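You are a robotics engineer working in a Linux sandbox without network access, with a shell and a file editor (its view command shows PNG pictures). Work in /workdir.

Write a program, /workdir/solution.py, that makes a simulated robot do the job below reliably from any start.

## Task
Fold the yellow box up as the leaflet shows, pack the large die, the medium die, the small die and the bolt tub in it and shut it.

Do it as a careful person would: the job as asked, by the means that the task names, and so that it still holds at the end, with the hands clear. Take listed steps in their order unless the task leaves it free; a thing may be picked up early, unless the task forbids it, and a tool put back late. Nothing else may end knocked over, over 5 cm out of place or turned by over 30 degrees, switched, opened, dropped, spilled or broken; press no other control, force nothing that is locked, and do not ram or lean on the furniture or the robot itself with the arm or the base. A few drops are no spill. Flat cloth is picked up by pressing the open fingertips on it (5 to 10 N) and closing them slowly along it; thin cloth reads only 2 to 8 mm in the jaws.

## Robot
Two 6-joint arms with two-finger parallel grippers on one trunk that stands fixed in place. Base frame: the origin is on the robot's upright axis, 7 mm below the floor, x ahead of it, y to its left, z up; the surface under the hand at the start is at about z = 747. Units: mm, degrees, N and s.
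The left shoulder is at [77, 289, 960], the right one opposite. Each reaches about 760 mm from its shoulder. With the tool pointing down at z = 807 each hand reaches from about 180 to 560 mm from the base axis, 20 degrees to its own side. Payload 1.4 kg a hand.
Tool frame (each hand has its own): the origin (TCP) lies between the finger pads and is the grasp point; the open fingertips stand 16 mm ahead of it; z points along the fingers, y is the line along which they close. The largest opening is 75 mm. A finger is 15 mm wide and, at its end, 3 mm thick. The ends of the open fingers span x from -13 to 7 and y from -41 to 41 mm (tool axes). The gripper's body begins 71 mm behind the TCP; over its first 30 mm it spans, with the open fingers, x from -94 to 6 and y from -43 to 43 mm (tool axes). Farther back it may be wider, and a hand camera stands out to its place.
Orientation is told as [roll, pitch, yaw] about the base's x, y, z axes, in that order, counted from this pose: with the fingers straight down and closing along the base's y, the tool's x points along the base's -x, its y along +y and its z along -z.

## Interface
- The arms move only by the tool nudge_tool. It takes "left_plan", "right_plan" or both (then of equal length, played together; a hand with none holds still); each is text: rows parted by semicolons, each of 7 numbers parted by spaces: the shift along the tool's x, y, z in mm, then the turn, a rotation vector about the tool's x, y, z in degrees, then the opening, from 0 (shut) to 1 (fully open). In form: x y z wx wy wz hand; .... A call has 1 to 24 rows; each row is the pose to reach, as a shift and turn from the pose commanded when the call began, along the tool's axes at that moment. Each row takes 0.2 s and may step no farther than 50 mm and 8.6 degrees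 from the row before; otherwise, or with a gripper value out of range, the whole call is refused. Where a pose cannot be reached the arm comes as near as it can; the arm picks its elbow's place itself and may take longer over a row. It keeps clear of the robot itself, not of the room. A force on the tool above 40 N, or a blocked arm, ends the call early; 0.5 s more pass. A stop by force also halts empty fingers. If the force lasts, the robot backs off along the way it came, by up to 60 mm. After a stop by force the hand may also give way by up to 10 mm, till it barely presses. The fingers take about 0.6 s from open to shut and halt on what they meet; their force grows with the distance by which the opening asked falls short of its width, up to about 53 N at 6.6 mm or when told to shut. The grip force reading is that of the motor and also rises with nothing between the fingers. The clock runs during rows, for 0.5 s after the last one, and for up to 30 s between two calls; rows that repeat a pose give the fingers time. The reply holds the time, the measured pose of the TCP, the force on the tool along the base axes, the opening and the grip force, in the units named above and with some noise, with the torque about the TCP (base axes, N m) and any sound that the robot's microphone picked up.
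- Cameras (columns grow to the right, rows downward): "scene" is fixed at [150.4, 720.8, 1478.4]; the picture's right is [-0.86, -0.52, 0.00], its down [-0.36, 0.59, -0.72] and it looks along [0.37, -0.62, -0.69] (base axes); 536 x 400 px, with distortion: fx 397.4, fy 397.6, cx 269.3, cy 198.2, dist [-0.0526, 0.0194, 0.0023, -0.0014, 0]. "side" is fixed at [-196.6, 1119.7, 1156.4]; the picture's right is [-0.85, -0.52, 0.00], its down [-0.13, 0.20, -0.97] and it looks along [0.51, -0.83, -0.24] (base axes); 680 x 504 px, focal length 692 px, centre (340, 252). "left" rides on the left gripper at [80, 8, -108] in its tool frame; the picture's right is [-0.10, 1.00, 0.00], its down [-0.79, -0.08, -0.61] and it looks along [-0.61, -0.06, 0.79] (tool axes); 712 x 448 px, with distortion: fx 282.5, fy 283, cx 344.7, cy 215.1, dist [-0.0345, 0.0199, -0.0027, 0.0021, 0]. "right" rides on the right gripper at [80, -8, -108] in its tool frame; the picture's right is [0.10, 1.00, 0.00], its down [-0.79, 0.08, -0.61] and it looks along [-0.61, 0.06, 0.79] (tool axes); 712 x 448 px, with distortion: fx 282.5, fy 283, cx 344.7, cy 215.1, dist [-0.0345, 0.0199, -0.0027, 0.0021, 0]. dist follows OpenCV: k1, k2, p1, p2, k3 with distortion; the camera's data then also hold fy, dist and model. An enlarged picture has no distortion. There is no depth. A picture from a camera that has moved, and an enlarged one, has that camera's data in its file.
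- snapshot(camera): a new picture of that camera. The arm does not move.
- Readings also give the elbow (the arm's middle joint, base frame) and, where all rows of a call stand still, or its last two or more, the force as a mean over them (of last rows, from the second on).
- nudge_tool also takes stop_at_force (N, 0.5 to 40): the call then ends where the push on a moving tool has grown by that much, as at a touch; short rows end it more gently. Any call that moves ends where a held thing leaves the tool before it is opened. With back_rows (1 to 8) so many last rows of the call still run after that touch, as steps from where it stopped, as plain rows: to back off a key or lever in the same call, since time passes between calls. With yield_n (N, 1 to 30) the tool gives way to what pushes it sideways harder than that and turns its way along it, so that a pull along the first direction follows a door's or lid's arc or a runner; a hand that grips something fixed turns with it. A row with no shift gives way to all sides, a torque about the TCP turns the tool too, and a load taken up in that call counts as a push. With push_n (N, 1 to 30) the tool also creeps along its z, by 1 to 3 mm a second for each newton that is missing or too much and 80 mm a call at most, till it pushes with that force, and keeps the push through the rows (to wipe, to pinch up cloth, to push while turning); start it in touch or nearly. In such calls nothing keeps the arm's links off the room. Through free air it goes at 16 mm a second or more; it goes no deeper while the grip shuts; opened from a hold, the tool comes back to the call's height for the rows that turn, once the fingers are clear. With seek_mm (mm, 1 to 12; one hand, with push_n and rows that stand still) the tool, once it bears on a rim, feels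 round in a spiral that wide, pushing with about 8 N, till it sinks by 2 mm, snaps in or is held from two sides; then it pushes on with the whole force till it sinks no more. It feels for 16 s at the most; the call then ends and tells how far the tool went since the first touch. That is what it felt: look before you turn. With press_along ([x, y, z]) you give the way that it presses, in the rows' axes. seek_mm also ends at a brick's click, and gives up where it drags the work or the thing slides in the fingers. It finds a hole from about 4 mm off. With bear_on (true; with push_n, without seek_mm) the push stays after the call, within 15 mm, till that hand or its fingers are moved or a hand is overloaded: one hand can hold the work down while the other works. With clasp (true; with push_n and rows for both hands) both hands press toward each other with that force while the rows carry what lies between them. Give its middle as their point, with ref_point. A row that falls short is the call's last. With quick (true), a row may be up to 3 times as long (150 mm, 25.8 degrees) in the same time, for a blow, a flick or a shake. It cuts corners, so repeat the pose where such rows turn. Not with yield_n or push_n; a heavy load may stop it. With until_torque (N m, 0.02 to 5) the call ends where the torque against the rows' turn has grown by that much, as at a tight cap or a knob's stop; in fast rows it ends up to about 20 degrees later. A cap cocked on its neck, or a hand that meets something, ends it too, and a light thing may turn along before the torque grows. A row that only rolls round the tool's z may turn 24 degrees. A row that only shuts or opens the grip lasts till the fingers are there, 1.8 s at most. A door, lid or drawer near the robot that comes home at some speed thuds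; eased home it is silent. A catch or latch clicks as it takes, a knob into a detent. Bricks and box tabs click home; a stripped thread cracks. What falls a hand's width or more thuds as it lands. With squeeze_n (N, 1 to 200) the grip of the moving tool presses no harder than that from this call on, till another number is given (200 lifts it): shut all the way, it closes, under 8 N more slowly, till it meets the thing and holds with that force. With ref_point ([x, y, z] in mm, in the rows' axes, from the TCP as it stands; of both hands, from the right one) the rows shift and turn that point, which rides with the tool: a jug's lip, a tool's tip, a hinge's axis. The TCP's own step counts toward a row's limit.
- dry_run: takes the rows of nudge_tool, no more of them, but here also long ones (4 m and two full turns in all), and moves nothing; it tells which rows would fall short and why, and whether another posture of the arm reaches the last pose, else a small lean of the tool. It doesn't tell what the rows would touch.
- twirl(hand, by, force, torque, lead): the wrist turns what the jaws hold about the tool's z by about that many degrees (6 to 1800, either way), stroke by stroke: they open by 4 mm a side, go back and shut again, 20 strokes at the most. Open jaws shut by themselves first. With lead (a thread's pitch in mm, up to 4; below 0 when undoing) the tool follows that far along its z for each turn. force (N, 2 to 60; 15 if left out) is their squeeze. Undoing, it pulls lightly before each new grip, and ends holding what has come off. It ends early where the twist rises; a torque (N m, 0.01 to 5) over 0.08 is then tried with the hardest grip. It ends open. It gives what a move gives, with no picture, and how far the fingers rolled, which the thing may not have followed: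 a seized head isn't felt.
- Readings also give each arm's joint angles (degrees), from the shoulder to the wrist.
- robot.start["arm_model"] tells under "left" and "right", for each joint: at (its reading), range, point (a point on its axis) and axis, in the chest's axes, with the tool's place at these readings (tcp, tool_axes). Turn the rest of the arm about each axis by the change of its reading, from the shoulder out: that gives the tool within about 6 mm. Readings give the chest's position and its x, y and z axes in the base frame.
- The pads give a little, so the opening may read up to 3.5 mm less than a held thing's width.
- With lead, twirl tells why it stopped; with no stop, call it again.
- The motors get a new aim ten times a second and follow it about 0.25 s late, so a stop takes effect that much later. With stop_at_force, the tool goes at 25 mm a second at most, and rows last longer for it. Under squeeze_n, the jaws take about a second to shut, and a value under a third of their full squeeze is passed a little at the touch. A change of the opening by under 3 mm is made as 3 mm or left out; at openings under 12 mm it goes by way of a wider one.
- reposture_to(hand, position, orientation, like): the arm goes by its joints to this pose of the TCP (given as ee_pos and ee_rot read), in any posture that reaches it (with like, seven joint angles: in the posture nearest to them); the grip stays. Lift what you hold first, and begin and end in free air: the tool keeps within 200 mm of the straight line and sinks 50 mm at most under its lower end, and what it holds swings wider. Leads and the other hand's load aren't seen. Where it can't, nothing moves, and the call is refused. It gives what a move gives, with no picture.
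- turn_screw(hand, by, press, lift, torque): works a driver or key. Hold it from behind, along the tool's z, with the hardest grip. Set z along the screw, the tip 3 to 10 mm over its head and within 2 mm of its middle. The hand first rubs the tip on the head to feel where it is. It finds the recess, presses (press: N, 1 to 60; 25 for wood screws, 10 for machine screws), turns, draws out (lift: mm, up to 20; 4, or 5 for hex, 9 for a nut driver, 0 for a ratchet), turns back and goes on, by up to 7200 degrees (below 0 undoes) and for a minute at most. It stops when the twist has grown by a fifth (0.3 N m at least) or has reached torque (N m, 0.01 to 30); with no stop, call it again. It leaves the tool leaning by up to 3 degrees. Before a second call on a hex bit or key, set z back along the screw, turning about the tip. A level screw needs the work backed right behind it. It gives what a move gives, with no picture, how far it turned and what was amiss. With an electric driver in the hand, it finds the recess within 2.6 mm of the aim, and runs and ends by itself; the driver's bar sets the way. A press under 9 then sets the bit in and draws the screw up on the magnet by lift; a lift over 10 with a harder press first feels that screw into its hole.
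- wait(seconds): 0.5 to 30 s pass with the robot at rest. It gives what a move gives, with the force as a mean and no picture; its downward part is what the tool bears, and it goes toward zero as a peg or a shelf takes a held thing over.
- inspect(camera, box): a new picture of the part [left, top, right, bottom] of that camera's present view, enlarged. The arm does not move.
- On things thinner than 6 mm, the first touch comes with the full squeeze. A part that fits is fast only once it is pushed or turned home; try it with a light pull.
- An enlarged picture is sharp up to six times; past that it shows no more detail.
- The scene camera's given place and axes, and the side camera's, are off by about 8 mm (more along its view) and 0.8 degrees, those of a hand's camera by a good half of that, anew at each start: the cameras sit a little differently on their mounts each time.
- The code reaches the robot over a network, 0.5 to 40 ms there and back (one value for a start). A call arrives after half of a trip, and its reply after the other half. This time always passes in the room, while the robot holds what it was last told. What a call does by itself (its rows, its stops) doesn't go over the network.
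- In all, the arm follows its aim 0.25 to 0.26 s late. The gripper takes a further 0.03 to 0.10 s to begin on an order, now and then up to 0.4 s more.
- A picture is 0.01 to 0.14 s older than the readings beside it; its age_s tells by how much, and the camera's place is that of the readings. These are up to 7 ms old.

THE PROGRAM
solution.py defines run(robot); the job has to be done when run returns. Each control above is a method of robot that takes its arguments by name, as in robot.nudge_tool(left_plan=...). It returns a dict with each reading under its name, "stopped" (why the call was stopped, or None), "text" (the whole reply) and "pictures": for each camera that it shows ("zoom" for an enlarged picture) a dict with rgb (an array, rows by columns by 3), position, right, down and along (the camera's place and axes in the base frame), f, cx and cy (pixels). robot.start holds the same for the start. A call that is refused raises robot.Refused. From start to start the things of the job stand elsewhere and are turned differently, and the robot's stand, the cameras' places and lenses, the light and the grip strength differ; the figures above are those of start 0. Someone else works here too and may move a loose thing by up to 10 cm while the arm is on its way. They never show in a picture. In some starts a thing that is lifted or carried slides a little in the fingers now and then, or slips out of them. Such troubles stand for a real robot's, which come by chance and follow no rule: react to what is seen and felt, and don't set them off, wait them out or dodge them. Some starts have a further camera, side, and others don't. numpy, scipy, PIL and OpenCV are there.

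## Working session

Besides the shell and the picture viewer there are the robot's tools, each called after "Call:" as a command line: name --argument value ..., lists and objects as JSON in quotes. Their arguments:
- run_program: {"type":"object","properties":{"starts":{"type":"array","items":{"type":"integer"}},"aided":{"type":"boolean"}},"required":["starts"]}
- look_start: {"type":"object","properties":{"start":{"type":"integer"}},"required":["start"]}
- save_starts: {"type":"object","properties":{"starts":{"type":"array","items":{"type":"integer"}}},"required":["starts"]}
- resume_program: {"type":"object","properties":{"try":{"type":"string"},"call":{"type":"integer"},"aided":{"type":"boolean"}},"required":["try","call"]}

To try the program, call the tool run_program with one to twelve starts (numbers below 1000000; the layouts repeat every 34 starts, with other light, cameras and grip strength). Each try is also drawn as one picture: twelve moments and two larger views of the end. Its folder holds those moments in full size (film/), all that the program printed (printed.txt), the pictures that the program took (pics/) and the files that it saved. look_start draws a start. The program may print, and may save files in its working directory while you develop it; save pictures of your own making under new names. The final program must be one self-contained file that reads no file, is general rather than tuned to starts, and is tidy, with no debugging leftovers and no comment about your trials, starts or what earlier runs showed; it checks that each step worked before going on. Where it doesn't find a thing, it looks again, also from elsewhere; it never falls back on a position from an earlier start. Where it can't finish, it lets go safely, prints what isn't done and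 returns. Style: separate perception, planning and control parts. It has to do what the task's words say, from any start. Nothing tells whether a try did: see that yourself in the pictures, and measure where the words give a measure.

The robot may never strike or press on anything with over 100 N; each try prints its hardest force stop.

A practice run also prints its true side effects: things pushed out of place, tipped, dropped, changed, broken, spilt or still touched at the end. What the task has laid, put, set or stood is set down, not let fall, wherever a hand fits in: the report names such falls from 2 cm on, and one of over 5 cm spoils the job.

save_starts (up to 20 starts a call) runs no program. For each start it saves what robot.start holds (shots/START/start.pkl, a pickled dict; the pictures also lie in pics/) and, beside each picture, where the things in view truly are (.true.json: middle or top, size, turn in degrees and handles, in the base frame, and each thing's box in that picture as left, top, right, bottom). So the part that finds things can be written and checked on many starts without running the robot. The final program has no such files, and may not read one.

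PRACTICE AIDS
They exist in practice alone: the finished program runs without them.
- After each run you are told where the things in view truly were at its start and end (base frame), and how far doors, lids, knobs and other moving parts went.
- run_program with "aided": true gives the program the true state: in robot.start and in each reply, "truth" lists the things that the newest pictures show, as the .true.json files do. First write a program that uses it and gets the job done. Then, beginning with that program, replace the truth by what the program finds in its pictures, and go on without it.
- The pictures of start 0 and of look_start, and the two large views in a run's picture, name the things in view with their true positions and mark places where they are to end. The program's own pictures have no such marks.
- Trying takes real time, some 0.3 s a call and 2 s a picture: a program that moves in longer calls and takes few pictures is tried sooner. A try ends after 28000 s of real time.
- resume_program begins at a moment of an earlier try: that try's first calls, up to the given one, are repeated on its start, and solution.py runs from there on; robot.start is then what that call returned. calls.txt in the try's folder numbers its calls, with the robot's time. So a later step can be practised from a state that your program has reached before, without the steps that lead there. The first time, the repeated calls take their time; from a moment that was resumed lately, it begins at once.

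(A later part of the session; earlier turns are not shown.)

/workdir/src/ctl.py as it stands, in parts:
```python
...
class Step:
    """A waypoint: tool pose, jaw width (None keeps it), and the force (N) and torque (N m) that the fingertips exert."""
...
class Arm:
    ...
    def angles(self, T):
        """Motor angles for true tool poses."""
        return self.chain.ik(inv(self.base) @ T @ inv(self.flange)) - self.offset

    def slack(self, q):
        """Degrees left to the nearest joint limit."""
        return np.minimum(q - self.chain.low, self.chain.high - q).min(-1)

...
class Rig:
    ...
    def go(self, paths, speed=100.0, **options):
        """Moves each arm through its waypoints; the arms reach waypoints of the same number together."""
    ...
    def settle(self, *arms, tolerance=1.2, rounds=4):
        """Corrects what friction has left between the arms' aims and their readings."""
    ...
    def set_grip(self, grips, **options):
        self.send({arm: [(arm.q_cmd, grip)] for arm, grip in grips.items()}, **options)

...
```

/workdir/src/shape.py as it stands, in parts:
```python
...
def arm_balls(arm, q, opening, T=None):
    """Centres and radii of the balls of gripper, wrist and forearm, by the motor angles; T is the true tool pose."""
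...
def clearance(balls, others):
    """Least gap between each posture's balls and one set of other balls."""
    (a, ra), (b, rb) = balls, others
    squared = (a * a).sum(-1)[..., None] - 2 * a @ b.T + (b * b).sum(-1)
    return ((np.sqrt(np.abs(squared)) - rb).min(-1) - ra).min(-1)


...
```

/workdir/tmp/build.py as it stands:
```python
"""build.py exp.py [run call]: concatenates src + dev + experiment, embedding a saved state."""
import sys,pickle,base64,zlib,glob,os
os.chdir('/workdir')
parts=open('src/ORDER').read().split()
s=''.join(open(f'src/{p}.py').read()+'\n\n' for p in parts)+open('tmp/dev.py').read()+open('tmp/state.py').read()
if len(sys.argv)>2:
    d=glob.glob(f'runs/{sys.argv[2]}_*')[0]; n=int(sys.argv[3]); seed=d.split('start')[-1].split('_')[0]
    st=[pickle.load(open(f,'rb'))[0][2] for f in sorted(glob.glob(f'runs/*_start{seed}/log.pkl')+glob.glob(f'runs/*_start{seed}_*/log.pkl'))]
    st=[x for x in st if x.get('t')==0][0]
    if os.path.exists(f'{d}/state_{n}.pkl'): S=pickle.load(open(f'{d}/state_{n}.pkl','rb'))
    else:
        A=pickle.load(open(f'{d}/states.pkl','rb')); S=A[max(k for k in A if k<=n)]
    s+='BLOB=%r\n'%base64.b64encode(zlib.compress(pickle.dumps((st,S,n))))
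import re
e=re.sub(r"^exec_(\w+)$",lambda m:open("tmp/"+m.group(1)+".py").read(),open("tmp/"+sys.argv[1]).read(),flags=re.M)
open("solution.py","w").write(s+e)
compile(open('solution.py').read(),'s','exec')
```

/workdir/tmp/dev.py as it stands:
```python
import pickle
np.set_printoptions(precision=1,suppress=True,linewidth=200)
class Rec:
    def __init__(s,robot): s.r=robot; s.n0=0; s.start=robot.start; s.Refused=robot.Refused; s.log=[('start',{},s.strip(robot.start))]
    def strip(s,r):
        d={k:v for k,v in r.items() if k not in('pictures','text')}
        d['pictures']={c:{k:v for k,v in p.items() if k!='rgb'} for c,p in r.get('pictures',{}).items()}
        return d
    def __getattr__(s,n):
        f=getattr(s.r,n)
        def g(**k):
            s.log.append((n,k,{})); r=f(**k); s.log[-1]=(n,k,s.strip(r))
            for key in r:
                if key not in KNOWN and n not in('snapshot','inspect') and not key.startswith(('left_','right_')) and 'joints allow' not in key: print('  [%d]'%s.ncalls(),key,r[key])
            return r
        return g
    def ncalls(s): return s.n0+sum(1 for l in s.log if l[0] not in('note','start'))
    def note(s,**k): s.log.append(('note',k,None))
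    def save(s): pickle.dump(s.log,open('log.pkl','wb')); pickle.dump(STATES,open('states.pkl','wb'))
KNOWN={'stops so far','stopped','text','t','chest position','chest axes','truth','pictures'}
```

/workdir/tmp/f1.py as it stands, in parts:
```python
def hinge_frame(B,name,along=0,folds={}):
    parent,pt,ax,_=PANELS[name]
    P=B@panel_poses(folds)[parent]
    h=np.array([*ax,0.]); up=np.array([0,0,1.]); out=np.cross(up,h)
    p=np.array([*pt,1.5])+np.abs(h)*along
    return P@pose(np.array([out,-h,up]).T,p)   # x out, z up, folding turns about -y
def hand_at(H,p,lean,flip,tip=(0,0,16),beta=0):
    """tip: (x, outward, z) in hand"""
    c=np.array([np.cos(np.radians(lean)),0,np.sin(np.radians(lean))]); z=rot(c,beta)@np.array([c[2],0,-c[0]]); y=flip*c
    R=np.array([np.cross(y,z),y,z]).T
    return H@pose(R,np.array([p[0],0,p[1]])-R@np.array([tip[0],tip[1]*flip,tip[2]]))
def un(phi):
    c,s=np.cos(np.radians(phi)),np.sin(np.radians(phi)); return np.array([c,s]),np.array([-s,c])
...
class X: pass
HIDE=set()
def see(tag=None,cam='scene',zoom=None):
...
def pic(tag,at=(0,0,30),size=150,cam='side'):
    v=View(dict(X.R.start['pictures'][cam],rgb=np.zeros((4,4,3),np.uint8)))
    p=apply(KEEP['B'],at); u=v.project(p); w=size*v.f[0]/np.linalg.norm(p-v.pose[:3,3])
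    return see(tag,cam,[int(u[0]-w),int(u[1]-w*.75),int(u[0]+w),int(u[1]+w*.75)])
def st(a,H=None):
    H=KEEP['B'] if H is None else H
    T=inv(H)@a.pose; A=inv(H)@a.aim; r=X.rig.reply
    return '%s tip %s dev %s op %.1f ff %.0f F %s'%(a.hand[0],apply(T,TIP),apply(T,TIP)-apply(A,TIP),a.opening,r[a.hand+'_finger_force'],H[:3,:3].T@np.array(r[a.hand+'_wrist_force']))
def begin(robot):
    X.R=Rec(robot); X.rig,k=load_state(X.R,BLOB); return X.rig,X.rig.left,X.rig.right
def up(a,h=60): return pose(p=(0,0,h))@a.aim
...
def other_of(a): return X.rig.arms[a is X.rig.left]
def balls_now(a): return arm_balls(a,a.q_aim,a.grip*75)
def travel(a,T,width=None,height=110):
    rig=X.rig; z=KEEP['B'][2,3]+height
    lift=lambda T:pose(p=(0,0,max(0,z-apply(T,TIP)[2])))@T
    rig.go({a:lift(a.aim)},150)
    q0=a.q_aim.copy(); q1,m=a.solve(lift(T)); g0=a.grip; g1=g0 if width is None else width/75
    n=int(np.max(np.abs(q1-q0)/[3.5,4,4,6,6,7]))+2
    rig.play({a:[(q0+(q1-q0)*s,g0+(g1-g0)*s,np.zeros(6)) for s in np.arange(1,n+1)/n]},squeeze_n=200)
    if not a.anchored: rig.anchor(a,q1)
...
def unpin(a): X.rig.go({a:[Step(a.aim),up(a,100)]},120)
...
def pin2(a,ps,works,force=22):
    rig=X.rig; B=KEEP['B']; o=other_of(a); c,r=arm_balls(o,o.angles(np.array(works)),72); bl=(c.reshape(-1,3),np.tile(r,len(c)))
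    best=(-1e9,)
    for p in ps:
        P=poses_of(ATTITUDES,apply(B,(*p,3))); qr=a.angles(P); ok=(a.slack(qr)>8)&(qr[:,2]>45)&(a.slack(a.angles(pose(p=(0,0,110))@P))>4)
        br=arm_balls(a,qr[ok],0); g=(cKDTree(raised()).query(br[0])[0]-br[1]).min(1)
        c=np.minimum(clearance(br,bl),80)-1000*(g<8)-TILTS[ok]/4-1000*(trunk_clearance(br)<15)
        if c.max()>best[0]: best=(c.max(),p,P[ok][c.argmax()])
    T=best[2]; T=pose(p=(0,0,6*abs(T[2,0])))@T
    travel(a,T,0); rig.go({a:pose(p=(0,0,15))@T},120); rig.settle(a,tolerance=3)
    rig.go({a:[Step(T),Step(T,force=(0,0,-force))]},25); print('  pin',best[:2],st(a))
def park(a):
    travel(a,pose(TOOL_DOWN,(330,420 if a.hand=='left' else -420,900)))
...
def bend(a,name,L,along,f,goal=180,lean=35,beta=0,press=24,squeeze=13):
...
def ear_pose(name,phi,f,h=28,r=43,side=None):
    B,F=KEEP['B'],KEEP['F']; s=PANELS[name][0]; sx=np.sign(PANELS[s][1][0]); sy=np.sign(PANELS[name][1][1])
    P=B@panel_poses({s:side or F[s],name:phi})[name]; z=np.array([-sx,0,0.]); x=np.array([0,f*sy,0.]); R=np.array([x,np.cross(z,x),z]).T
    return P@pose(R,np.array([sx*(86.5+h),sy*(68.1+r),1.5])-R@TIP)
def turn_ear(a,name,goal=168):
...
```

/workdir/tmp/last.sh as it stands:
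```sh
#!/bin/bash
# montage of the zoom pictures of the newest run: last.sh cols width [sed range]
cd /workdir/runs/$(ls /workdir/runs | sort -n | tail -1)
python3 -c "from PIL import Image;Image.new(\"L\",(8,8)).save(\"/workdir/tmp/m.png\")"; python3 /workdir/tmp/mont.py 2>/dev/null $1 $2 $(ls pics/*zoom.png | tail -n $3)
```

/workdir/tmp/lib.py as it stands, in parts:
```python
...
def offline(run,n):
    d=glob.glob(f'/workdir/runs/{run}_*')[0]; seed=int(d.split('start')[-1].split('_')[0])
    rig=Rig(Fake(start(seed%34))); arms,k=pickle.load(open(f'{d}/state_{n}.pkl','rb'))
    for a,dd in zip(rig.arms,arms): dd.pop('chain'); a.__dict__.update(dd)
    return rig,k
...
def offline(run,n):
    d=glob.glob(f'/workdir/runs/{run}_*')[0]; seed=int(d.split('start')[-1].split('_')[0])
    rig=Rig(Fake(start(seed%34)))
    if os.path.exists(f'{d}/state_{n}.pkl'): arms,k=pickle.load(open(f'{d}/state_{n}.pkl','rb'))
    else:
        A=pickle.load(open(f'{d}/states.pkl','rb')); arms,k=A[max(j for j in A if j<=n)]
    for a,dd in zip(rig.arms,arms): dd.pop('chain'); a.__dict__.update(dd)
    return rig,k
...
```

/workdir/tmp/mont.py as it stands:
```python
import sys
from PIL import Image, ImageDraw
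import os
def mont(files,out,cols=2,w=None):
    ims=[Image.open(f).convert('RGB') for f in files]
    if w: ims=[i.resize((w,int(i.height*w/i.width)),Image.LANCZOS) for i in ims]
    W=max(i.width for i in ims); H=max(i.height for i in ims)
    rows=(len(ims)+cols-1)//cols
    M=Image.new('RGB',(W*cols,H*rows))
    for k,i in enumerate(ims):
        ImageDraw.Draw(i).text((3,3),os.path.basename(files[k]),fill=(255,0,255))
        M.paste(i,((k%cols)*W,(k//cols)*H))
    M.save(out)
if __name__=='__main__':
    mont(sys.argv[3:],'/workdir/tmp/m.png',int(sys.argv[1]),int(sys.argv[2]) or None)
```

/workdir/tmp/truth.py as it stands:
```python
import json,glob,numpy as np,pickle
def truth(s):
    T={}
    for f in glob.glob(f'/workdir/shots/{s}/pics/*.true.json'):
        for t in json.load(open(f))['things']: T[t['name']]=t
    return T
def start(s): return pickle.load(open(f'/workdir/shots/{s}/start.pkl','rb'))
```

```bash
cd /workdir && sed -i 's/P=poses_of(ATTITUDES,apply(B,(\*p,3))); qr/P=poses_of(ATTITUDES,apply(B,(*p,3)[:3])); qr/' tmp/f1.py && cat > tmp/e17.py <<'EOF'
exec_f1
def run(robot):
    rig,L,a=begin(robot)
    try:
        B,F=see('start'); HIDE.update(n for n in F if 'back' not in n and n not in('flap','lid'))
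        bend(L,'flap',40,0,1,goal=125)
        for n in('near_back_ear','far_back_ear'):
            W={f:np.array([ear_pose(n,p,f) for p in np.linspace(F[n],168,5)]) for f in(1,-1)}; f=max(W,key=lambda f:L.slack(L.angles(W[f])).min())
            park(L); pin2(a,[(x,-68,51) for x in(-65,0,65)],W[f],12)
            turn_ear(L,n); unpin(a)
    finally: X.R.save()
EOF
python3 tmp/build.py e17.py 080 446
```

```text
(no output)
```

Call:
resume_program --try "080_start10" --call 446 --aided true

```text
start 10: the program ran to its end; ended at 806 s after 64 calls; force stops 0; side effects: none; picture: runs/082_start10/film.png
truly, at the start (base frame, mm): yellow box middle [433.0, 79.0, 733.0], turned 8.0 degrees; large die middle [606.0, -165.0, 748.0], turned -45.0 degrees; yellow box inside top [433.0, 81.0, 734.0], turned 8.0 degrees; medium die middle [403.0, -212.0, 746.0], turned 47.0 degrees; small die middle [490.0, -215.0, 745.0], turned 85.0 degrees; bolt tub middle [366.0, -135.0, 747.0], turned 47.0 degrees; yellow box left side middle [324.0, 64.0, 733.0], turned to 0.0 degrees (shut 90.0, open 0.0); yellow box left front ear middle [337.0, -32.0, 733.0], turned to -0.0 degrees (shut 90.0, open 0.0); yellow box left back ear middle [311.0, 159.0, 733.0], turned to 0.0 degrees (shut 90.0, open 0.0); yellow box front wall middle [446.0, -15.0, 733.0], turned to -0.0 degrees (shut 90.0, open 0.0); yellow box wall top middle [450.0, -43.0, 733.0], turned to -0.0 degrees (shut 90.0, open 0.0); yellow box back wall middle [420.0, 174.0, 733.0], turned to -0.0 degrees (shut 90.0, open 0.0); yellow box inner wall middle [454.0, -69.0, 733.0], turned to 0.0 degrees (shut 90.0, open 0.0); yellow box left lid wing middle [309.0, 253.0, 733.0], turned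 to 0.0 degrees (shut 90.0, open 0.0); yellow box lid middle [408.0, 264.0, 733.0], turned to -0.0 degrees (shut 90.0, open 0.0); yellow box right side middle [543.0, 94.0, 733.0], turned to 0.0 degrees (shut 90.0, open 0.0)
truly, at the end (base frame, mm): yellow box middle [402.0, 100.0, 733.0], turned 12.0 degrees; large die middle [606.0, -165.0, 748.0], turned -45.0 degrees; yellow box inside top [401.0, 102.0, 734.0], turned 12.0 degrees; medium die middle [403.0, -212.0, 746.0], turned 47.0 degrees; small die middle [490.0, -215.0, 745.0], turned 85.0 degrees; bolt tub middle [366.0, -136.0, 747.0], turned 45.0 degrees; yellow box right back ear middle [446.0, 180.0, 757.0], turned to 87.7 degrees (shut 90.0, open 0.0); yellow box right side middle [487.0, 118.0, 757.0], turned to 89.2 degrees (shut 90.0, open 0.0); yellow box back wall middle [382.0, 194.0, 733.0], turned to 0.0 degrees (shut 90.0, open 0.0); yellow box wall top middle [416.0, 33.0, 781.0], turned to 89.2 degrees (shut 90.0, open 0.0); yellow box right front ear middle [472.0, 45.0, 757.0], turned to 89.6 degrees (shut 90.0, open 0.0); yellow box left front ear middle [360.0, 22.0, 756.0], turned to 89.6 degrees (shut 90.0, open 0.0); yellow box inner wall middle [415.0, 37.0, 757.0], turned to 90.0 degrees (shut 90.0, open 0.0); yellow box left back ear middle [311.0, 176.0, 756.0], turned to 27.1 degrees (shut 90.0, open 0.0); yellow box front wall middle [416.0, 30.0, 757.0], turned to 89.4 degrees (shut 90.0, open 0.0); yellow box left side middle [317.0, 83.0, 757.0], turned to 90.8 degrees (shut 90.0, open 0.0)
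truly, parts that move: yellow box left side turns from 90 (shut) to 0 (open) degrees: 0 at the start, 0 to 90.9 on the way, 90.8 at the end; yellow box left front ear turns from 90 (shut) to 0 (open) degrees: -0 at the start, -0 to 90 on the way, 89.6 at the end; yellow box left back ear turns from 90 (shut) to 0 (open) degrees: 0 at the start, 0 to 64.6 on the way, 27.1 at the end; yellow box front wall turns from 90 (shut) to 0 (open) degrees: -0 at the start, -0 to 90.6 on the way, 89.4 at the end; yellow box wall top turns from 90 (shut) to 0 (open) degrees: -0 at the start, -0 to 89.2 on the way, 89.2 at the end; yellow box back wall turns from 90 (shut) to 0 (open) degrees: -0 at the start, -0.2 to -0 on the way, 0 at the end; yellow box inner wall turns from 90 (shut) to 0 (open) degrees: 0 at the start, 0 to 90 on the way, 90 at the end; yellow box left lid wing turns from 90 (shut) to 0 (open) degrees: 0 at the start, 0 to 98.6 on the way, 98.6 at the end
start #447 box 394 94 yaw 11.3 tilt 0 flap=36 inner=90 nw=99 top=89 front=89 fw=97 nfe=90 nbe=4 ns=89 fs=89 fbe=76 ffe=90
  d=33 1.08 l tip [5.5 3.6 0.4] dev [1.  3.6 0.5] op 74.7 ff 0 F [ 1.9 -1.6 22.6]
  closed 0.98 l tip [-5.2  3.7 -0.5] dev [-6.2  3.7 -2.6] op 53.3 ff 2 F [ 0.6 -0.7 16.6] #455 box 394 94 yaw 11.6 tilt 0 flap=60 nbe=4 fbe=76
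  rolled l tip [-21.9   3.1   8.4] dev [-0.6  3.1 -1.2] op 28.1 ff 0 F [-0.7  1.3 24.4] #457 box 394 94 yaw 11.6 tilt 0 flap=124 nbe=4 fbe=76
  swept l tip [-21.9   3.1   8.4] dev [-0.6  3.1 -1.2] op 28.1 ff 0 F [-1.  -0.1 23.6] #459 box 394 94 yaw 11.6 tilt 0 flap=124 nbe=4 fbe=76
  done #461 box 394 94 yaw 11.6 tilt 0 flap=68 nbe=4 fbe=76
  pin (np.float64(46.69662214508995), (65, -68, 51)) r tip [ 62.9 -68.8  46.2] dev [-2.1 -0.8 -5.7] op 0.0 ff 43 F [ 1.5 -0.4 14.8]
  ear -1 0 [[143.0, 116.0], [114.0, 40.0], [110.0, -24.0]] 52.0
  ear 1 7 [[130.0, -47.0], [131.0, -129.0], [131.0, 149.0]] 66.0
  gripped l tip [-85.  110.6  28.6] dev [-1.2 -0.4 -1. ] op 2.6 ff 21 F [-0.2  1.3 -0.4] #482 box 394 94 yaw 11.4 tilt 0 flap=68 nbe=4 fbe=76
  turned l tip [-51.   86.9  28.9] dev [-3.2  1.1 -1. ] op 2.6 ff 22 F [ 2.8 -1.8  0.9] #484 box 394 94 yaw 11.2 tilt 0 flap=68 nbe=65 fbe=76
  done #486 box 394 94 yaw 11.2 tilt 0 flap=68 nbe=27 fbe=76
  pin (np.float64(70.18009693677413), (-65, -68, 51)) r tip [-72.  -67.2  47.3] dev [-7.   0.8 -5.2] op 0.0 ff 43 F [-1.4 -2.6 19.4]
  ear -1 0 [[114.0, -161.0], [99.0, -107.0], [75.0, -62.0]] 63.0
  ear 1 17 [[87.0, 15.0], [87.0, 61.0], [88.0, 107.0]] 75.0
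  gripped l tip [44.5 79.5 27. ] dev [-0.6  1.2 -3.1] op 2.2 ff 57 F [-1.2  0.6  2.4] #504 box 394 95 yaw 10.9 tilt 0 flap=68 nbe=27 fbe=77
  turned l tip [69.1 29.4 28. ] dev [-8.2  3.4 -1.6] op 4.8 ff 24 F [ 2.9 -2.   2. ] #507 box 394 95 yaw 11.0 tilt 0 flap=68 nbe=27 fbe=154
  done #509 box 394 95 yaw 11.4 tilt 0 flap=68 nbe=27 fbe=88
```

```bash
cd /workdir && cat >> tmp/f1.py <<'EOF'

def lift_lid(a,f=1,goal=55):
    rig=X.rig; B,F=KEEP['B'],KEEP['F']
    def T(b,d=22):
        H=hinge_frame(B,'flap',0,{'back':b}); return hand_at(H,d*un(F['flap']-b/3)[0],F['flap']-b/3-90,f)
    travel(a,T(0),30,80); rig.go({a:T(0,55)},100); rig.settle(a,tolerance=2); rig.go({a:T(0)},50); rig.set_grip({a:0},squeeze_n=25); see('  gripped '+st(a))
    rig.go({a:[T(b) for b in np.linspace(0,goal,8)[1:]]},80); see('  raised '+st(a))
    r=.61*goal-8
    rig.go({a:[T(b) for b in np.linspace(goal,r,4)[1:]]+[Step(T(r),w) for w in(10,20,30)]+[T(r,70)]},80,squeeze_n=200); see('  done')
EOF
cat > tmp/e17.py <<'EOF'
exec_f1
def run(robot):
    rig,L,a=begin(robot)
    try:
        B,F=see('start'); HIDE.update(n for n in F if 'back' not in n and n not in('flap','lid'))
        park(a); bend(L,'flap',40,0,1,goal=180)
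        for n in('near_back_ear',):
            W={f:np.array([ear_pose(n,p,f) for p in np.linspace(F[n],168,5)]) for f in(1,-1)}; f=max(W,key=lambda f:L.slack(L.angles(W[f])).min())
            park(L); pin2(a,[(x,-68,51) for x in(-65,0,65)],W[f],12)
            turn_ear(L,n)
        lift_lid(L)
    finally: X.R.save()
EOF
python3 tmp/build.py e17.py 082 510
```

```text
(no output)
```

Call:
resume_program --try "082_start10" --call 510 --aided true

```text
start 10: the program crashed; ended at 894 s after 55 calls; force stops 0; side effects: die box roll is still touched; die box flap is still touched; picture: runs/083_start10/film.png
truly, at the start (base frame, mm): yellow box middle [433.0, 79.0, 733.0], turned 8.0 degrees; large die middle [606.0, -165.0, 748.0], turned -45.0 degrees; yellow box inside top [433.0, 81.0, 734.0], turned 8.0 degrees; medium die middle [403.0, -212.0, 746.0], turned 47.0 degrees; small die middle [490.0, -215.0, 745.0], turned 85.0 degrees; bolt tub middle [366.0, -135.0, 747.0], turned 47.0 degrees; yellow box left side middle [324.0, 64.0, 733.0], turned to 0.0 degrees (shut 90.0, open 0.0); yellow box left front ear middle [337.0, -32.0, 733.0], turned to -0.0 degrees (shut 90.0, open 0.0); yellow box left back ear middle [311.0, 159.0, 733.0], turned to 0.0 degrees (shut 90.0, open 0.0); yellow box front wall middle [446.0, -15.0, 733.0], turned to -0.0 degrees (shut 90.0, open 0.0); yellow box wall top middle [450.0, -43.0, 733.0], turned to -0.0 degrees (shut 90.0, open 0.0); yellow box back wall middle [420.0, 174.0, 733.0], turned to -0.0 degrees (shut 90.0, open 0.0); yellow box inner wall middle [454.0, -69.0, 733.0], turned to 0.0 degrees (shut 90.0, open 0.0); yellow box left lid wing middle [309.0, 253.0, 733.0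], turned to 0.0 degrees (shut 90.0, open 0.0); yellow box lid middle [408.0, 264.0, 733.0], turned to -0.0 degrees (shut 90.0, open 0.0); yellow box right side middle [543.0, 94.0, 733.0], turned to 0.0 degrees (shut 90.0, open 0.0)
truly, at the end (base frame, mm): yellow box middle [401.0, 100.0, 733.0], turned 12.0 degrees; large die middle [606.0, -165.0, 748.0], turned -45.0 degrees; yellow box inside top [401.0, 102.0, 734.0], turned 12.0 degrees; medium die middle [403.0, -212.0, 746.0], turned 47.0 degrees; small die middle [490.0, -215.0, 745.0], turned 85.0 degrees; bolt tub middle [366.0, -136.0, 747.0], turned 45.0 degrees; yellow box lid flap middle [350.0, 345.0, 752.0], turned to 98.0 degrees (shut 90.0, open 0.0); yellow box right front ear middle [472.0, 45.0, 757.0], turned to 90.0 degrees (shut 90.0, open 0.0); yellow box wall top middle [416.0, 34.0, 781.0], turned to 89.2 degrees (shut 90.0, open 0.0); yellow box lid middle [363.0, 282.0, 733.0], turned to -0.0 degrees (shut 90.0, open 0.0); yellow box front wall middle [416.0, 30.0, 757.0], turned to 90.5 degrees (shut 90.0, open 0.0); yellow box inner wall middle [415.0, 37.0, 757.0], turned to 90.0 degrees (shut 90.0, open 0.0); yellow box right side middle [486.0, 118.0, 757.0], turned to 89.2 degrees (shut 90.0, open 0.0); yellow box right lid wing middle [440.0, 302.0, 751.0], turned to 96.6 degrees (shut 90.0, open 0.0); yellow box left lid wing middle [285.0, 269.0, 751.0], turned to 98.6 degrees (shut 90.0, open 0.0); yellow box right back ear middle [446.0, 180.0, 757.0], turned to 87.7 degrees (shut 90.0, open 0.0)
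truly, parts that move: yellow box left side turns from 90 (shut) to 0 (open) degrees: 0 at the start, 0 to 91.5 on the way, 91.5 at the end; yellow box left front ear turns from 90 (shut) to 0 (open) degrees: -0 at the start, -0 to -0 on the way, -0 at the end; yellow box left back ear turns from 90 (shut) to 0 (open) degrees: 0 at the start, 0 to 166.6 on the way, 88.1 at the end; yellow box front wall turns from 90 (shut) to 0 (open) degrees: -0 at the start, -0 to 90.6 on the way, 90.5 at the end; yellow box wall top turns from 90 (shut) to 0 (open) degrees: -0 at the start, -0 to 89.2 on the way, 89.2 at the end; yellow box back wall turns from 90 (shut) to 0 (open) degrees: -0 at the start, -0.2 to -0 on the way, -0 at the end; yellow box inner wall turns from 90 (shut) to 0 (open) degrees: 0 at the start, 0 to 90 on the way, 90 at the end; yellow box left lid wing turns from 90 (shut) to 0 (open) degrees: 0 at the start, 0 to 98.6 on the way, 98.6 at the end
start #511 box 394 95 yaw 11.2 tilt 0 flap=68 inner=90 nw=99 top=89 front=89 fw=97 nfe=90 nbe=27 ns=91 fs=89 fbe=88 ffe=90
  d=45 1.02 l tip [-7.1  2.6  3. ] dev [1.5 2.6 0.4] op 72.5 ff 0 F [-0.3 -1.2 24.1]
  closed 1.01 l tip [-21.1   3.    1. ] dev [-9.   3.  -3.6] op 48.8 ff 3 F [ 0.8 -1.7 17. ] #521 box 394 96 yaw 11.3 tilt 0 flap=92 nbe=27 fbe=88
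  rolled l tip [-34.5   2.4   8.3] dev [-5.2  2.4 -4.1] op 28.9 ff 0 F [-1.1  0.9 23.2] #523 box 394 96 yaw 11.3 tilt 0 flap=144 nbe=27 fbe=88
  swept l tip [-37.9   2.8   5.7] dev [-1.3  2.8 -1.7] op 19.6 ff 0 F [ 1.2  0.2 24.1] #525 box 394 96 yaw 11.3 tilt 0 flap=157 nbe=27 fbe=88
  pressed l tip [-31.4   2.3   2.1] dev [ 4.7  2.3 -0.3] op 17.0 ff 1 F [-1.6 -2.8 22.8] #527 box 394 96 yaw 11.3 tilt 0 flap=172 nbe=27 fbe=88
  done #530 box 394 96 yaw 11.3 tilt 0 flap=97 nbe=27 fbe=88
  pin (np.float64(40.39560417306552), (65, -68, 51)) r tip [ 63.1 -67.   45.9] dev [-1.9  0.9 -6.1] op 0.0 ff 43 F [-2.2 -0.3 15.2]
  ear -1 17 [[133.0, 90.0], [110.0, 29.0], [109.0, -25.0]] 48.0
  ear 1 5 [[129.0, -71.0], [130.0, -142.0], [130.0, 147.0]] 63.0
  gripped l tip [-68.5 107.9  28.8] dev [-1.9  1.5 -0.4] op 2.2 ff 56 F [-0.4  0.8  0. ] #550 box 394 96 yaw 11.2 tilt 0 flap=97 nbe=27 fbe=88
  turned l tip [-76.9  26.1  29.6] dev [0.2 0.  0.2] op 2.2 ff 24 F [ 3.9 -3.8  0. ] #553 box 394 96 yaw 11.1 tilt 0 flap=97 nbe=167 fbe=88
  done #555 box 393 95 yaw 11.5 tilt 0 flap=97 nbe=88 fbe=88
  gripped l tip [ -2.5 253.4  20.6] dev [-2.5  3.6 -2.7] op 2.2 ff 24 F [-1.6 -0.4  4.2] #565 box 393 95 yaw 11.5 tilt 0 flap=98 nbe=88 fbe=88
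Traceback (most recent call last):
  File "solution.py", line 1145, in run
    lift_lid(L)
    ~~~~~~~~^^^
  File "solution.py", line 1132, in lift_lid
    rig.go({a:[T(b) for b in np.linspace(0,goal,8)[1:]]},80); see('  raised '+st(a))
    ~~~~~~^^^^^^^^^^^^^^^^^^^^^^^^^^^^^^^^^^^^^^^^^^^^^^^^^^
  File "solution.py", line 619, in go
    raise Unreachable(f"{arm.hand} hand misses {goal.T[:3, 3].round()} by {miss:.0f} at {q.round()}")
<run_path>.Unreachable: left hand misses [364. 241. 908.] by 30 at [ 23.  42.  75.  86. 125.  46.]
```

```bash
cd /workdir && cat > tmp/e17.py <<'EOF'
exec_f1
def run(robot):
    rig,a,Rr=begin(robot)
    try:
        B,F=see('start'); HIDE.update(n for n in F if 'back' not in n and 'wing' not in n and n not in('flap','lid')); f=1
        def T(b,d=22):
            H=hinge_frame(B,'flap',0,{'back':b}); return hand_at(H,d*un(F['flap']-b/3)[0],F['flap']-b/3-90,f)
        rig.go({a:[T(b) for b in np.linspace(0,33,6)[1:]]},80); see('  raised '+st(a)); r=13
        rig.go({a:[T(b) for b in np.linspace(33,r,4)[1:]]+[Step(T(r),w) for w in(10,20,30)]+[T(r,70)]},80,squeeze_n=200); B,F=see('  done')
        H=hinge_frame(B,'back',0)
        def pt(b,l,s=110): return 48.1*un(b)[0]+s*un(b+l)[0]-1.5*un(b+l)[1]
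        def P(p,lean=-40,force=(0,0)): return Step(hand_at(H,p,lean,f,(0,-2,16)),0,force=H[:3,:3]@[force[0],0,force[1]])
        e=pt(F['back'],F['lid'],133); p0=e-22*un(50)[0]
        rig.go({a:[P(p0+[25,70],-20),P(p0+[25,0]),P(p0)]},80)
        rig.go({a:[P(pt(b,0,133)-22*un(50)[0]) for b in(25,35,45)]},60); pic('45 '+st(a),(0,80,60),200,'scene')
        rig.go({a:[P(pt(b,5)) for b in(55,70,80,88)]},60); pic('88 '+st(a),(0,80,60),200,'scene')
        unpin(Rr); park(Rr)
        for l,lean in((20,-40),(35,-35),(50,-30),(65,-25),(78,-20),(90,-20)):
            rig.go({a:P(pt(90,l),lean,2*un(90+l)[1])},50); pic('%d '%l+st(a),(0,20,60),150,'scene')
        rig.go({a:P(pt(90,90),-20,(0,-10))},50); pic('press '+st(a),(0,20,60),150,'scene')
        rig.go({a:[P(pt(90,90),-20),P(pt(90,60),-20),P(pt(90,30),-30)]},50); pic('off '+st(a),(0,20,60),150,'scene')
    finally: X.R.save()
EOF
python3 tmp/build.py e17.py 083 565
```

```text
(no output)
```

Call:
resume_program --try "083_start10" --call 565 --aided true

```text
start 10: the program ran to its end; ended at 931 s after 29 calls; force stops 0; side effects: none; picture: runs/084_start10/film.png
truly, at the start (base frame, mm): yellow box middle [433.0, 79.0, 733.0], turned 8.0 degrees; large die middle [606.0, -165.0, 748.0], turned -45.0 degrees; yellow box inside top [433.0, 81.0, 734.0], turned 8.0 degrees; medium die middle [403.0, -212.0, 746.0], turned 47.0 degrees; small die middle [490.0, -215.0, 745.0], turned 85.0 degrees; bolt tub middle [366.0, -135.0, 747.0], turned 47.0 degrees; yellow box left side middle [324.0, 64.0, 733.0], turned to 0.0 degrees (shut 90.0, open 0.0); yellow box left front ear middle [337.0, -32.0, 733.0], turned to -0.0 degrees (shut 90.0, open 0.0); yellow box left back ear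 middle [311.0, 159.0, 733.0], turned to 0.0 degrees (shut 90.0, open 0.0); yellow box front wall middle [446.0, -15.0, 733.0], turned to -0.0 degrees (shut 90.0, open 0.0); yellow box wall top middle [450.0, -43.0, 733.0], turned to -0.0 degrees (shut 90.0, open 0.0); yellow box back wall middle [420.0, 174.0, 733.0], turned to -0.0 degrees (shut 90.0, open 0.0); yellow box inner wall middle [454.0, -69.0, 733.0], turned to 0.0 degrees (shut 90.0, open 0.0); yellow box left lid wing middle [309.0, 253.0, 733.0], turned to 0.0 degrees (shut 90.0, open 0.0); yellow box lid middle [408.0, 264.0, 733.0], turned to -0.0 degrees (shut 90.0, open 0.0); yellow box right side middle [543.0, 94.0, 733.0], turned to 0.0 degrees (shut 90.0, open 0.0)
truly, at the end (base frame, mm): yellow box middle [401.0, 100.0, 733.0], turned 12.0 degrees; large die middle [606.0, -165.0, 748.0], turned -45.0 degrees; yellow box inside top [401.0, 102.0, 734.0], turned 12.0 degrees; medium die middle [403.0, -212.0, 746.0], turned 47.0 degrees; small die middle [490.0, -215.0, 745.0], turned 85.0 degrees; bolt tub middle [366.0, -136.0, 747.0], turned 45.0 degrees; yellow box wall top middle [416.0, 33.0, 781.0], turned to 89.2 degrees (shut 90.0, open 0.0); yellow box right back ear middle [446.0, 180.0, 757.0], turned to 87.6 degrees (shut 90.0, open 0.0); yellow box left back ear middle [330.0, 155.0, 756.0], turned to 88.1 degrees (shut 90.0, open 0.0); yellow box left side middle [317.0, 82.0, 757.0], turned to 91.5 degrees (shut 90.0, open 0.0); yellow box inner wall middle [415.0, 37.0, 757.0], turned to 89.9 degrees (shut 90.0, open 0.0); yellow box right side middle [486.0, 118.0, 757.0], turned to 89.2 degrees (shut 90.0, open 0.0); yellow box front wall middle [416.0, 30.0, 757.0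], turned to 89.4 degrees (shut 90.0, open 0.0); yellow box back wall middle [382.0, 194.0, 733.0], turned to -0.1 degrees (shut 90.0, open 0.0); yellow box right front ear middle [472.0, 45.0, 757.0], turned to 89.6 degrees (shut 90.0, open 0.0); yellow box lid middle [363.0, 282.0, 733.0], turned to 0.1 degrees (shut 90.0, open 0.0)
truly, parts that move: yellow box left side turns from 90 (shut) to 0 (open) degrees: 0 at the start, 0 to 91.5 on the way, 91.5 at the end; yellow box left front ear turns from 90 (shut) to 0 (open) degrees: -0 at the start, -0 to -0 on the way, -0 at the end; yellow box left back ear turns from 90 (shut) to 0 (open) degrees: 0 at the start, 0 to 166.6 on the way, 88.1 at the end; yellow box front wall turns from 90 (shut) to 0 (open) degrees: -0 at the start, -0 to 90.5 on the way, 89.4 at the end; yellow box wall top turns from 90 (shut) to 0 (open) degrees: -0 at the start, -0 to 89.2 on the way, 89.2 at the end; yellow box back wall turns from 90 (shut) to 0 (open) degrees: -0 at the start, -0.1 to 14.8 on the way, -0.1 at the end; yellow box inner wall turns from 90 (shut) to 0 (open) degrees: 0 at the start, 0 to 90 on the way, 89.9 at the end; yellow box left lid wing turns from 90 (shut) to 0 (open) degrees: 0 at the start, 0 to 98.6 on the way, 98.6 at the end
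start #566 box 393 95 yaw 11.4 tilt 0 flap=98 inner=90 nw=99 top=89 front=90 fw=97 nfe=90 nbe=88 ns=92 fs=89 fbe=88 ffe=90
  raised l tip [ -2.6 219.5 119.5] dev [-2.6  7.1  0.2] op 2.2 ff 24 F [-4.8  4.6 -0.2] #568 box 393 95 yaw 11.4 tilt 5 lid=13 flap=89 nw=99 back=15 fw=97 nbe=88 fbe=88
  done #570 box 393 95 yaw 11.5 tilt 1 flap=95 nw=99 back=15 fw=97 nbe=88 fbe=88
45 l tip [ -3.4 187.4 108.5] dev [-3.4 -0.6 -1.8] op 0.0 ff 43 F [ 1.8  1.2 -2. ] #573 box 393 95 yaw 11.5 tilt 0 flap=97 nw=99 back=15 fw=97 nbe=88 fbe=88
88 l tip [ -0.7  69.8 156.2] dev [-1.1 -0.6 -2.1] op 0.0 ff 43 F [-1.6  1.  -1.7] #575 box 393 95 yaw 11.6 tilt 0 flap=97 nw=99 fw=97 nbe=88 fbe=88
20 l tip [ -0.9  32.  150.5] dev [-1.3 -4.7 -1.7] op 0.0 ff 43 F [-4.7  2.4  0.8] #580 box 393 95 yaw 11.5 tilt 0 flap=97 nw=99 fw=97 nbe=88 fbe=88
35 l tip [ -0.2   7.1 136.5] dev [-0.3 -4.1 -2.9] op 0.0 ff 43 F [-4.1  2.1  0.2] #582 box 393 95 yaw 11.5 tilt 0 flap=97 nw=99 fw=97 nbe=88 fbe=88
50 l tip [ -0.1 -13.3 116.2] dev [-0.3 -3.2 -4.3] op 0.0 ff 43 F [-4.3  2.7  0.2] #584 box 393 95 yaw 11.5 tilt 0 flap=97 nw=99 fw=97 nbe=88 fbe=88
65 l tip [ -3.7 -24.7  90.5] dev [-3.9  1.1 -6.2] op 0.0 ff 43 F [-4.1  3.4  0. ] #586 box 393 95 yaw 11.5 tilt 0 flap=97 nw=99 fw=97 nbe=88 fbe=88
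78 l tip [ -5.2 -29.5  65.5] dev [-5.4  4.4 -7.7] op 0.0 ff 43 F [-4.   3.6 -0.2] #588 box 393 95 yaw 11.5 tilt 0 flap=97 nw=99 fw=97 nbe=88 fbe=88
90 l tip [ -3.1 -31.1  41.7] dev [-3.2  5.6 -8.8] op 0.0 ff 43 F [0.1 1.4 1.3] #590 box 393 95 yaw 11.5 tilt 0 flap=97 nw=99 fw=97 nbe=88 fbe=88
press l tip [-10.3 -16.7  17.8] dev [-10.5  19.9 -32.6] op 0.0 ff 42 F [0.6 1.1 2.7] #592 box 393 95 yaw 11.5 tilt 0 flap=97 nw=99 fw=97 nbe=88 fbe=88
off l tip [ -1.2  20.2 142.6] dev [-1.3  0.7 -2.1] op 0.0 ff 43 F [ 4.  -1.8 -0.6] #594 box 393 95 yaw 11.5 tilt 0 flap=97 nw=99 fw=97 nbe=88 fbe=88
```

```bash
cd /workdir && cat >> tmp/f1.py <<'EOF'

def hold_front(a,along=0,beta=0,f=-1,down=12):
    rig=X.rig; H=hinge_frame(KEEP['B'],'front',along); C=lambda w,z,d=0:Step(hand_at(H,(-3.4,z),0,f,beta=beta),w,force=(0,0,-d))
    travel(a,C(35,30).T,35,80); rig.go({a:C(35,62)},100); rig.settle(a,tolerance=2); rig.go({a:C(35,25)},60); rig.set_grip({a:0},squeeze_n=30); rig.go({a:C(0,25,down)},30)
def release(a,w=35):
    rig=X.rig; T=a.aim; rig.go({a:[Step(T)]+[Step(T,v) for v in(w/2,w,w)]+[up(a,50)]},80,squeeze_n=200)
def lift_lid(a,f=-1,goal=70,name='near_wing',b0=35):
    rig=X.rig; B,F=KEEP['B'],KEEP['F']; phi=F[name]
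    def T(b,d=20):
        H=hinge_frame(B,name,200,{'back':b}); return hand_at(H,d*un(phi)[0],phi-90,f,beta=b0)
    print('  z axis',B[:3,:3].T@T(0)[:3,2],a.slack(a.angles(np.array([T(b) for b in(0,30,goal)]))),clearance(arm_balls(a,a.angles(np.array([T(b) for b in(0,30,goal)])),20),balls_now(other_of(a))))
    assert clearance(arm_balls(a,a.angles(np.array([T(b) for b in(0,30,goal)])),20),balls_now(other_of(a))).min()>30
    travel(a,T(0),30,80); rig.go({a:T(0,55)},100); rig.settle(a,tolerance=2); rig.go({a:T(0)},50); rig.set_grip({a:0},squeeze_n=25); see('  gripped '+st(a))
    rig.go({a:[T(b) for b in np.linspace(0,goal,8)[1:]]},80); pic('  raised '+st(a),(0,80,60),200,'scene')
    r=.61*goal-8
    rig.go({a:[T(b) for b in np.linspace(goal,r,4)[1:]]+[Step(T(r),w) for w in(10,20,30)]+[T(r,70)]},80,squeeze_n=200); see('  done')
EOF
cat > tmp/c1.py <<'EOF'
from lib import *
rig,k=offline('084',594); L,R=rig.arms; B=k['B']; KEEP.update(k); X.rig=rig; F=k['F']
for name,fs in (('near_wing',(-1,1)),('far_wing',(1,-1))):
 for f in fs:
  for b0 in (-45,45):
    def T(b,d=20):
        H=hinge_frame(B,name,200,{'back':b}); return hand_at(H,d*un(95)[0],5,f,beta=b0)
    if (B[:3,:3].T@T(0)[:3,2])[1]>0: continue
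    q=L.angles(np.array([T(b) for b in(0,30,50,60,70)])); best=[]
    for along in(-50,0,50):
      for beta in(-30,0,30):
        qr=R.angles(hand_at(hinge_frame(B,'front',along),(-3.4,25),0,-1,beta=beta))
        if R.slack(qr)>5: best.append((clearance(arm_balls(L,q,20),arm_balls(R,qr,10)).round().tolist()[::-1][:3],along,beta))
    print(name,f,b0,L.slack(q),max(best))
EOF
cd tmp && python3 c1.py
```

```text
near_wing -1 45 [18.4 38.6 35.7 26.2 15.5] ([-30.0, -3.0, 36.0], 0, 0)
near_wing 1 45 [ 39.9  22.9  -2.  -13.7 -24.3] ([26.0, 65.0, 89.0], 0, 0)
far_wing 1 -45 [22.3 41.4 33.2 22.8  9.8] ([48.0, 62.0, 84.0], -50, 30)
far_wing -1 -45 [44.  28.5 14.9  7.3 -1. ] ([80.0, 90.0, 108.0], -50, 30)
```

```bash
cd /workdir && cat > tmp/e17.py <<'EOF'
exec_f1
def run(robot):
    rig,a,Rr=begin(robot)
    try:
        B,F=see('start'); HIDE.update(n for n in F if 'back' not in n and 'wing' not in n and n not in('flap','lid')); f=1
        park(a); hold_front(Rr,-50,30); lift_lid(a,1,65,'far_wing',-45); park(a); B,F=see('rest')
        H=hinge_frame(B,'back',0)
        def pt(b,l,s=110): return 48.1*un(b)[0]+s*un(b+l)[0]-1.5*un(b+l)[1]
        def P(p,lean=-40,force=(0,0)): return Step(hand_at(H,p,lean,f,(0,-2,16)),0,force=H[:3,:3]@[force[0],0,force[1]])
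        e=pt(F['back'],F['lid'],133); p0=e-25*un(50)[0]
        rig.go({a:[P(p0+[40,90],-20),P(p0+[25,0]),P(p0)]},80)
        rig.go({a:[P(pt(b,b/3,133)-25*un(50)[0]) for b in(35,45)]},60); pic('45 '+st(a),(0,80,60),200,'scene')
        rig.go({a:[P(pt(b,15)) for b in(55,70,80,88)]},60); pic('88 '+st(a),(0,80,60),200,'scene')
        for l,lean in((25,-40),(35,-40),):
            rig.go({a:P(pt(90,l),lean,2*un(90+l)[1])},50); pic('%d '%l+st(a),(0,20,60),150,'scene')
    finally: X.R.save()
EOF
sed -i 's/(330,420 if a.hand==.left. else -420,900)))/(330,450 if a.hand=="left" else -420,950)),height=200)/' tmp/f1.py
python3 tmp/build.py e17.py 084 594
```

```text
(no output)
```

Call:
resume_program --try "084_start10" --call 594 --aided true

```text
start 10: the program ran to its end; ended at 988 s after 36 calls; force stops 0; side effects: die box front is still touched; die box inner is still touched; die box lid is still touched; die box flap is still touched; picture: runs/085_start10/film.png
truly, at the start (base frame, mm): yellow box middle [433.0, 79.0, 733.0], turned 8.0 degrees; large die middle [606.0, -165.0, 748.0], turned -45.0 degrees; yellow box inside top [433.0, 81.0, 734.0], turned 8.0 degrees; medium die middle [403.0, -212.0, 746.0], turned 47.0 degrees; small die middle [490.0, -215.0, 745.0], turned 85.0 degrees; bolt tub middle [366.0, -135.0, 747.0], turned 47.0 degrees; yellow box left side middle [324.0, 64.0, 733.0], turned to 0.0 degrees (shut 90.0, open 0.0); yellow box left front ear middle [337.0, -32.0, 733.0], turned to -0.0 degrees (shut 90.0, open 0.0); yellow box left back ear middle [311.0, 159.0, 733.0], turned to 0.0 degrees (shut 90.0, open 0.0); yellow box front wall middle [446.0, -15.0, 733.0], turned to -0.0 degrees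 (shut 90.0, open 0.0); yellow box wall top middle [450.0, -43.0, 733.0], turned to -0.0 degrees (shut 90.0, open 0.0); yellow box back wall middle [420.0, 174.0, 733.0], turned to -0.0 degrees (shut 90.0, open 0.0); yellow box inner wall middle [454.0, -69.0, 733.0], turned to 0.0 degrees (shut 90.0, open 0.0); yellow box left lid wing middle [309.0, 253.0, 733.0], turned to 0.0 degrees (shut 90.0, open 0.0); yellow box lid middle [408.0, 264.0, 733.0], turned to -0.0 degrees (shut 90.0, open 0.0); yellow box right side middle [543.0, 94.0, 733.0], turned to 0.0 degrees (shut 90.0, open 0.0)
truly, at the end (base frame, mm): yellow box middle [401.0, 99.0, 733.0], turned 12.0 degrees; large die middle [606.0, -165.0, 748.0], turned -45.0 degrees; medium die middle [403.0, -212.0, 746.0], turned 47.0 degrees; small die middle [490.0, -215.0, 745.0], turned 85.0 degrees; bolt tub middle [366.0, -136.0, 747.0], turned 45.0 degrees; yellow box left front ear middle [361.0, 20.0, 756.0], turned to 89.8 degrees (shut 90.0, open 0.0); yellow box lid flap middle [405.0, 83.0, 874.0], turned to 110.1 degrees (shut 90.0, open 0.0); yellow box lid middle [394.0, 131.0, 835.0], turned to 34.4 degrees (shut 90.0, open 0.0); yellow box inner wall middle [415.0, 35.0, 757.0], turned to 91.7 degrees (shut 90.0, open 0.0); yellow box front wall middle [417.0, 29.0, 757.0], turned to 90.3 degrees (shut 90.0, open 0.0); yellow box wall top middle [416.0, 33.0, 781.0], turned to 88.9 degrees (shut 90.0, open 0.0); yellow box left side middle [318.0, 81.0, 757.0], turned to 91.5 degrees (shut 90.0, open 0.0); yellow box right lid wing middle [476.0, 132.0, 827.0], turned to 96.0 degrees (shut 90.0, open 0.0); yellow box left lid wing middle [320.0, 98.0, 828.0], turned to 98.5 degrees (shut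 90.0, open 0.0); yellow box back wall middle [386.0, 169.0, 757.0], turned to 90.5 degrees (shut 90.0, open 0.0); yellow box left back ear middle [329.0, 153.0, 756.0], turned to 90.0 degrees (shut 90.0, open 0.0)
truly, parts that move: yellow box left side turns from 90 (shut) to 0 (open) degrees: 0 at the start, 0 to 91.5 on the way, 91.5 at the end; yellow box left front ear turns from 90 (shut) to 0 (open) degrees: -0 at the start, -0 to 89.9 on the way, 89.8 at the end; yellow box left back ear turns from 90 (shut) to 0 (open) degrees: 0 at the start, 0 to 90 on the way, 90 at the end; yellow box front wall turns from 90 (shut) to 0 (open) degrees: -0 at the start, -0 to 90.5 on the way, 90.3 at the end; yellow box wall top turns from 90 (shut) to 0 (open) degrees: -0 at the start, -0 to 89.2 on the way, 88.9 at the end; yellow box back wall turns from 90 (shut) to 0 (open) degrees: -0 at the start, -0.1 to 90.5 on the way, 90.5 at the end; yellow box inner wall turns from 90 (shut) to 0 (open) degrees: 0 at the start, 0 to 91.9 on the way, 91.7 at the end; yellow box left lid wing turns from 90 (shut) to 0 (open) degrees: 0 at the start, 0 to 98.6 on the way, 98.5 at the end
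start #595 box 393 95 yaw 11.5 tilt 0 flap=97 inner=90 nw=99 top=89 front=89 fw=97 nfe=90 nbe=88 ns=92 fs=89 fbe=88 ffe=90
  z axis [ 0.1 -0.7 -0.7] [22.2 40.7 18.6] [210.9 135.7  50.2]
  gripped l tip [ 78.9 201.2  18. ] dev [-0.8  1.2 -3.4] op 1.9 ff 56 F [-0.7 -0.3  2.6] #614 box 394 94 yaw 11.8 tilt 0 flap=97 nw=99 fw=96 nbe=88 fbe=88
  raised l tip [ 78.9 114.3 125.1] dev [-1.3  5.8 -1.3] op 2.2 ff 24 F [-4.3  6.  -2. ] #616 box 393 94 yaw 12.1 tilt 0 lid=8 flap=97 nw=99 back=58 fw=96 nbe=88 fbe=88
  done #618 box 393 94 yaw 12.1 tilt 0 flap=97 nw=99 back=19 fw=96 nbe=88 fbe=88
rest #621 box 393 94 yaw 12.0 tilt 0 flap=97 nw=99 back=19 fw=96 nbe=88 fbe=88
45 l tip [ -2.8 159.8 127.8] dev [-2.8  1.  -1.8] op 0.0 ff 43 F [ 0.6  1.7 -3.2] #624 box 393 94 yaw 12.1 tilt 0 lid=7 flap=97 nw=99 back=52 fw=96 nbe=88 fbe=88
88 l tip [ -0.3  52.5 151.8] dev [-0.4  1.2 -4. ] op 0.0 ff 43 F [-3.6  2.1  0.2] #626 box 393 94 yaw 12.1 tilt 0 lid=11 flap=97 nw=99 back=52 fw=96 nbe=90 fbe=88
25 l tip [ -0.8  27.9 145. ] dev [-0.9 -0.  -3.7] op 0.0 ff 43 F [-4.8  4.   1.3] #628 box 393 94 yaw 12.1 tilt 0 lid=25 flap=97 nw=98 back=90 fw=96 nbe=90 fbe=88
35 l tip [ -1.   13.4 136.7] dev [-1.   2.3 -2.6] op 0.0 ff 43 F [-3.7  2.8  1.4] #630 box 393 94 yaw 12.1 tilt 0 lid=34 flap=110 nw=98 back=90 fw=96 nbe=90 fbe=88
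```

```bash
cd /workdir && bash tmp/last.sh 3 500 6
```

```text
(no output)
```

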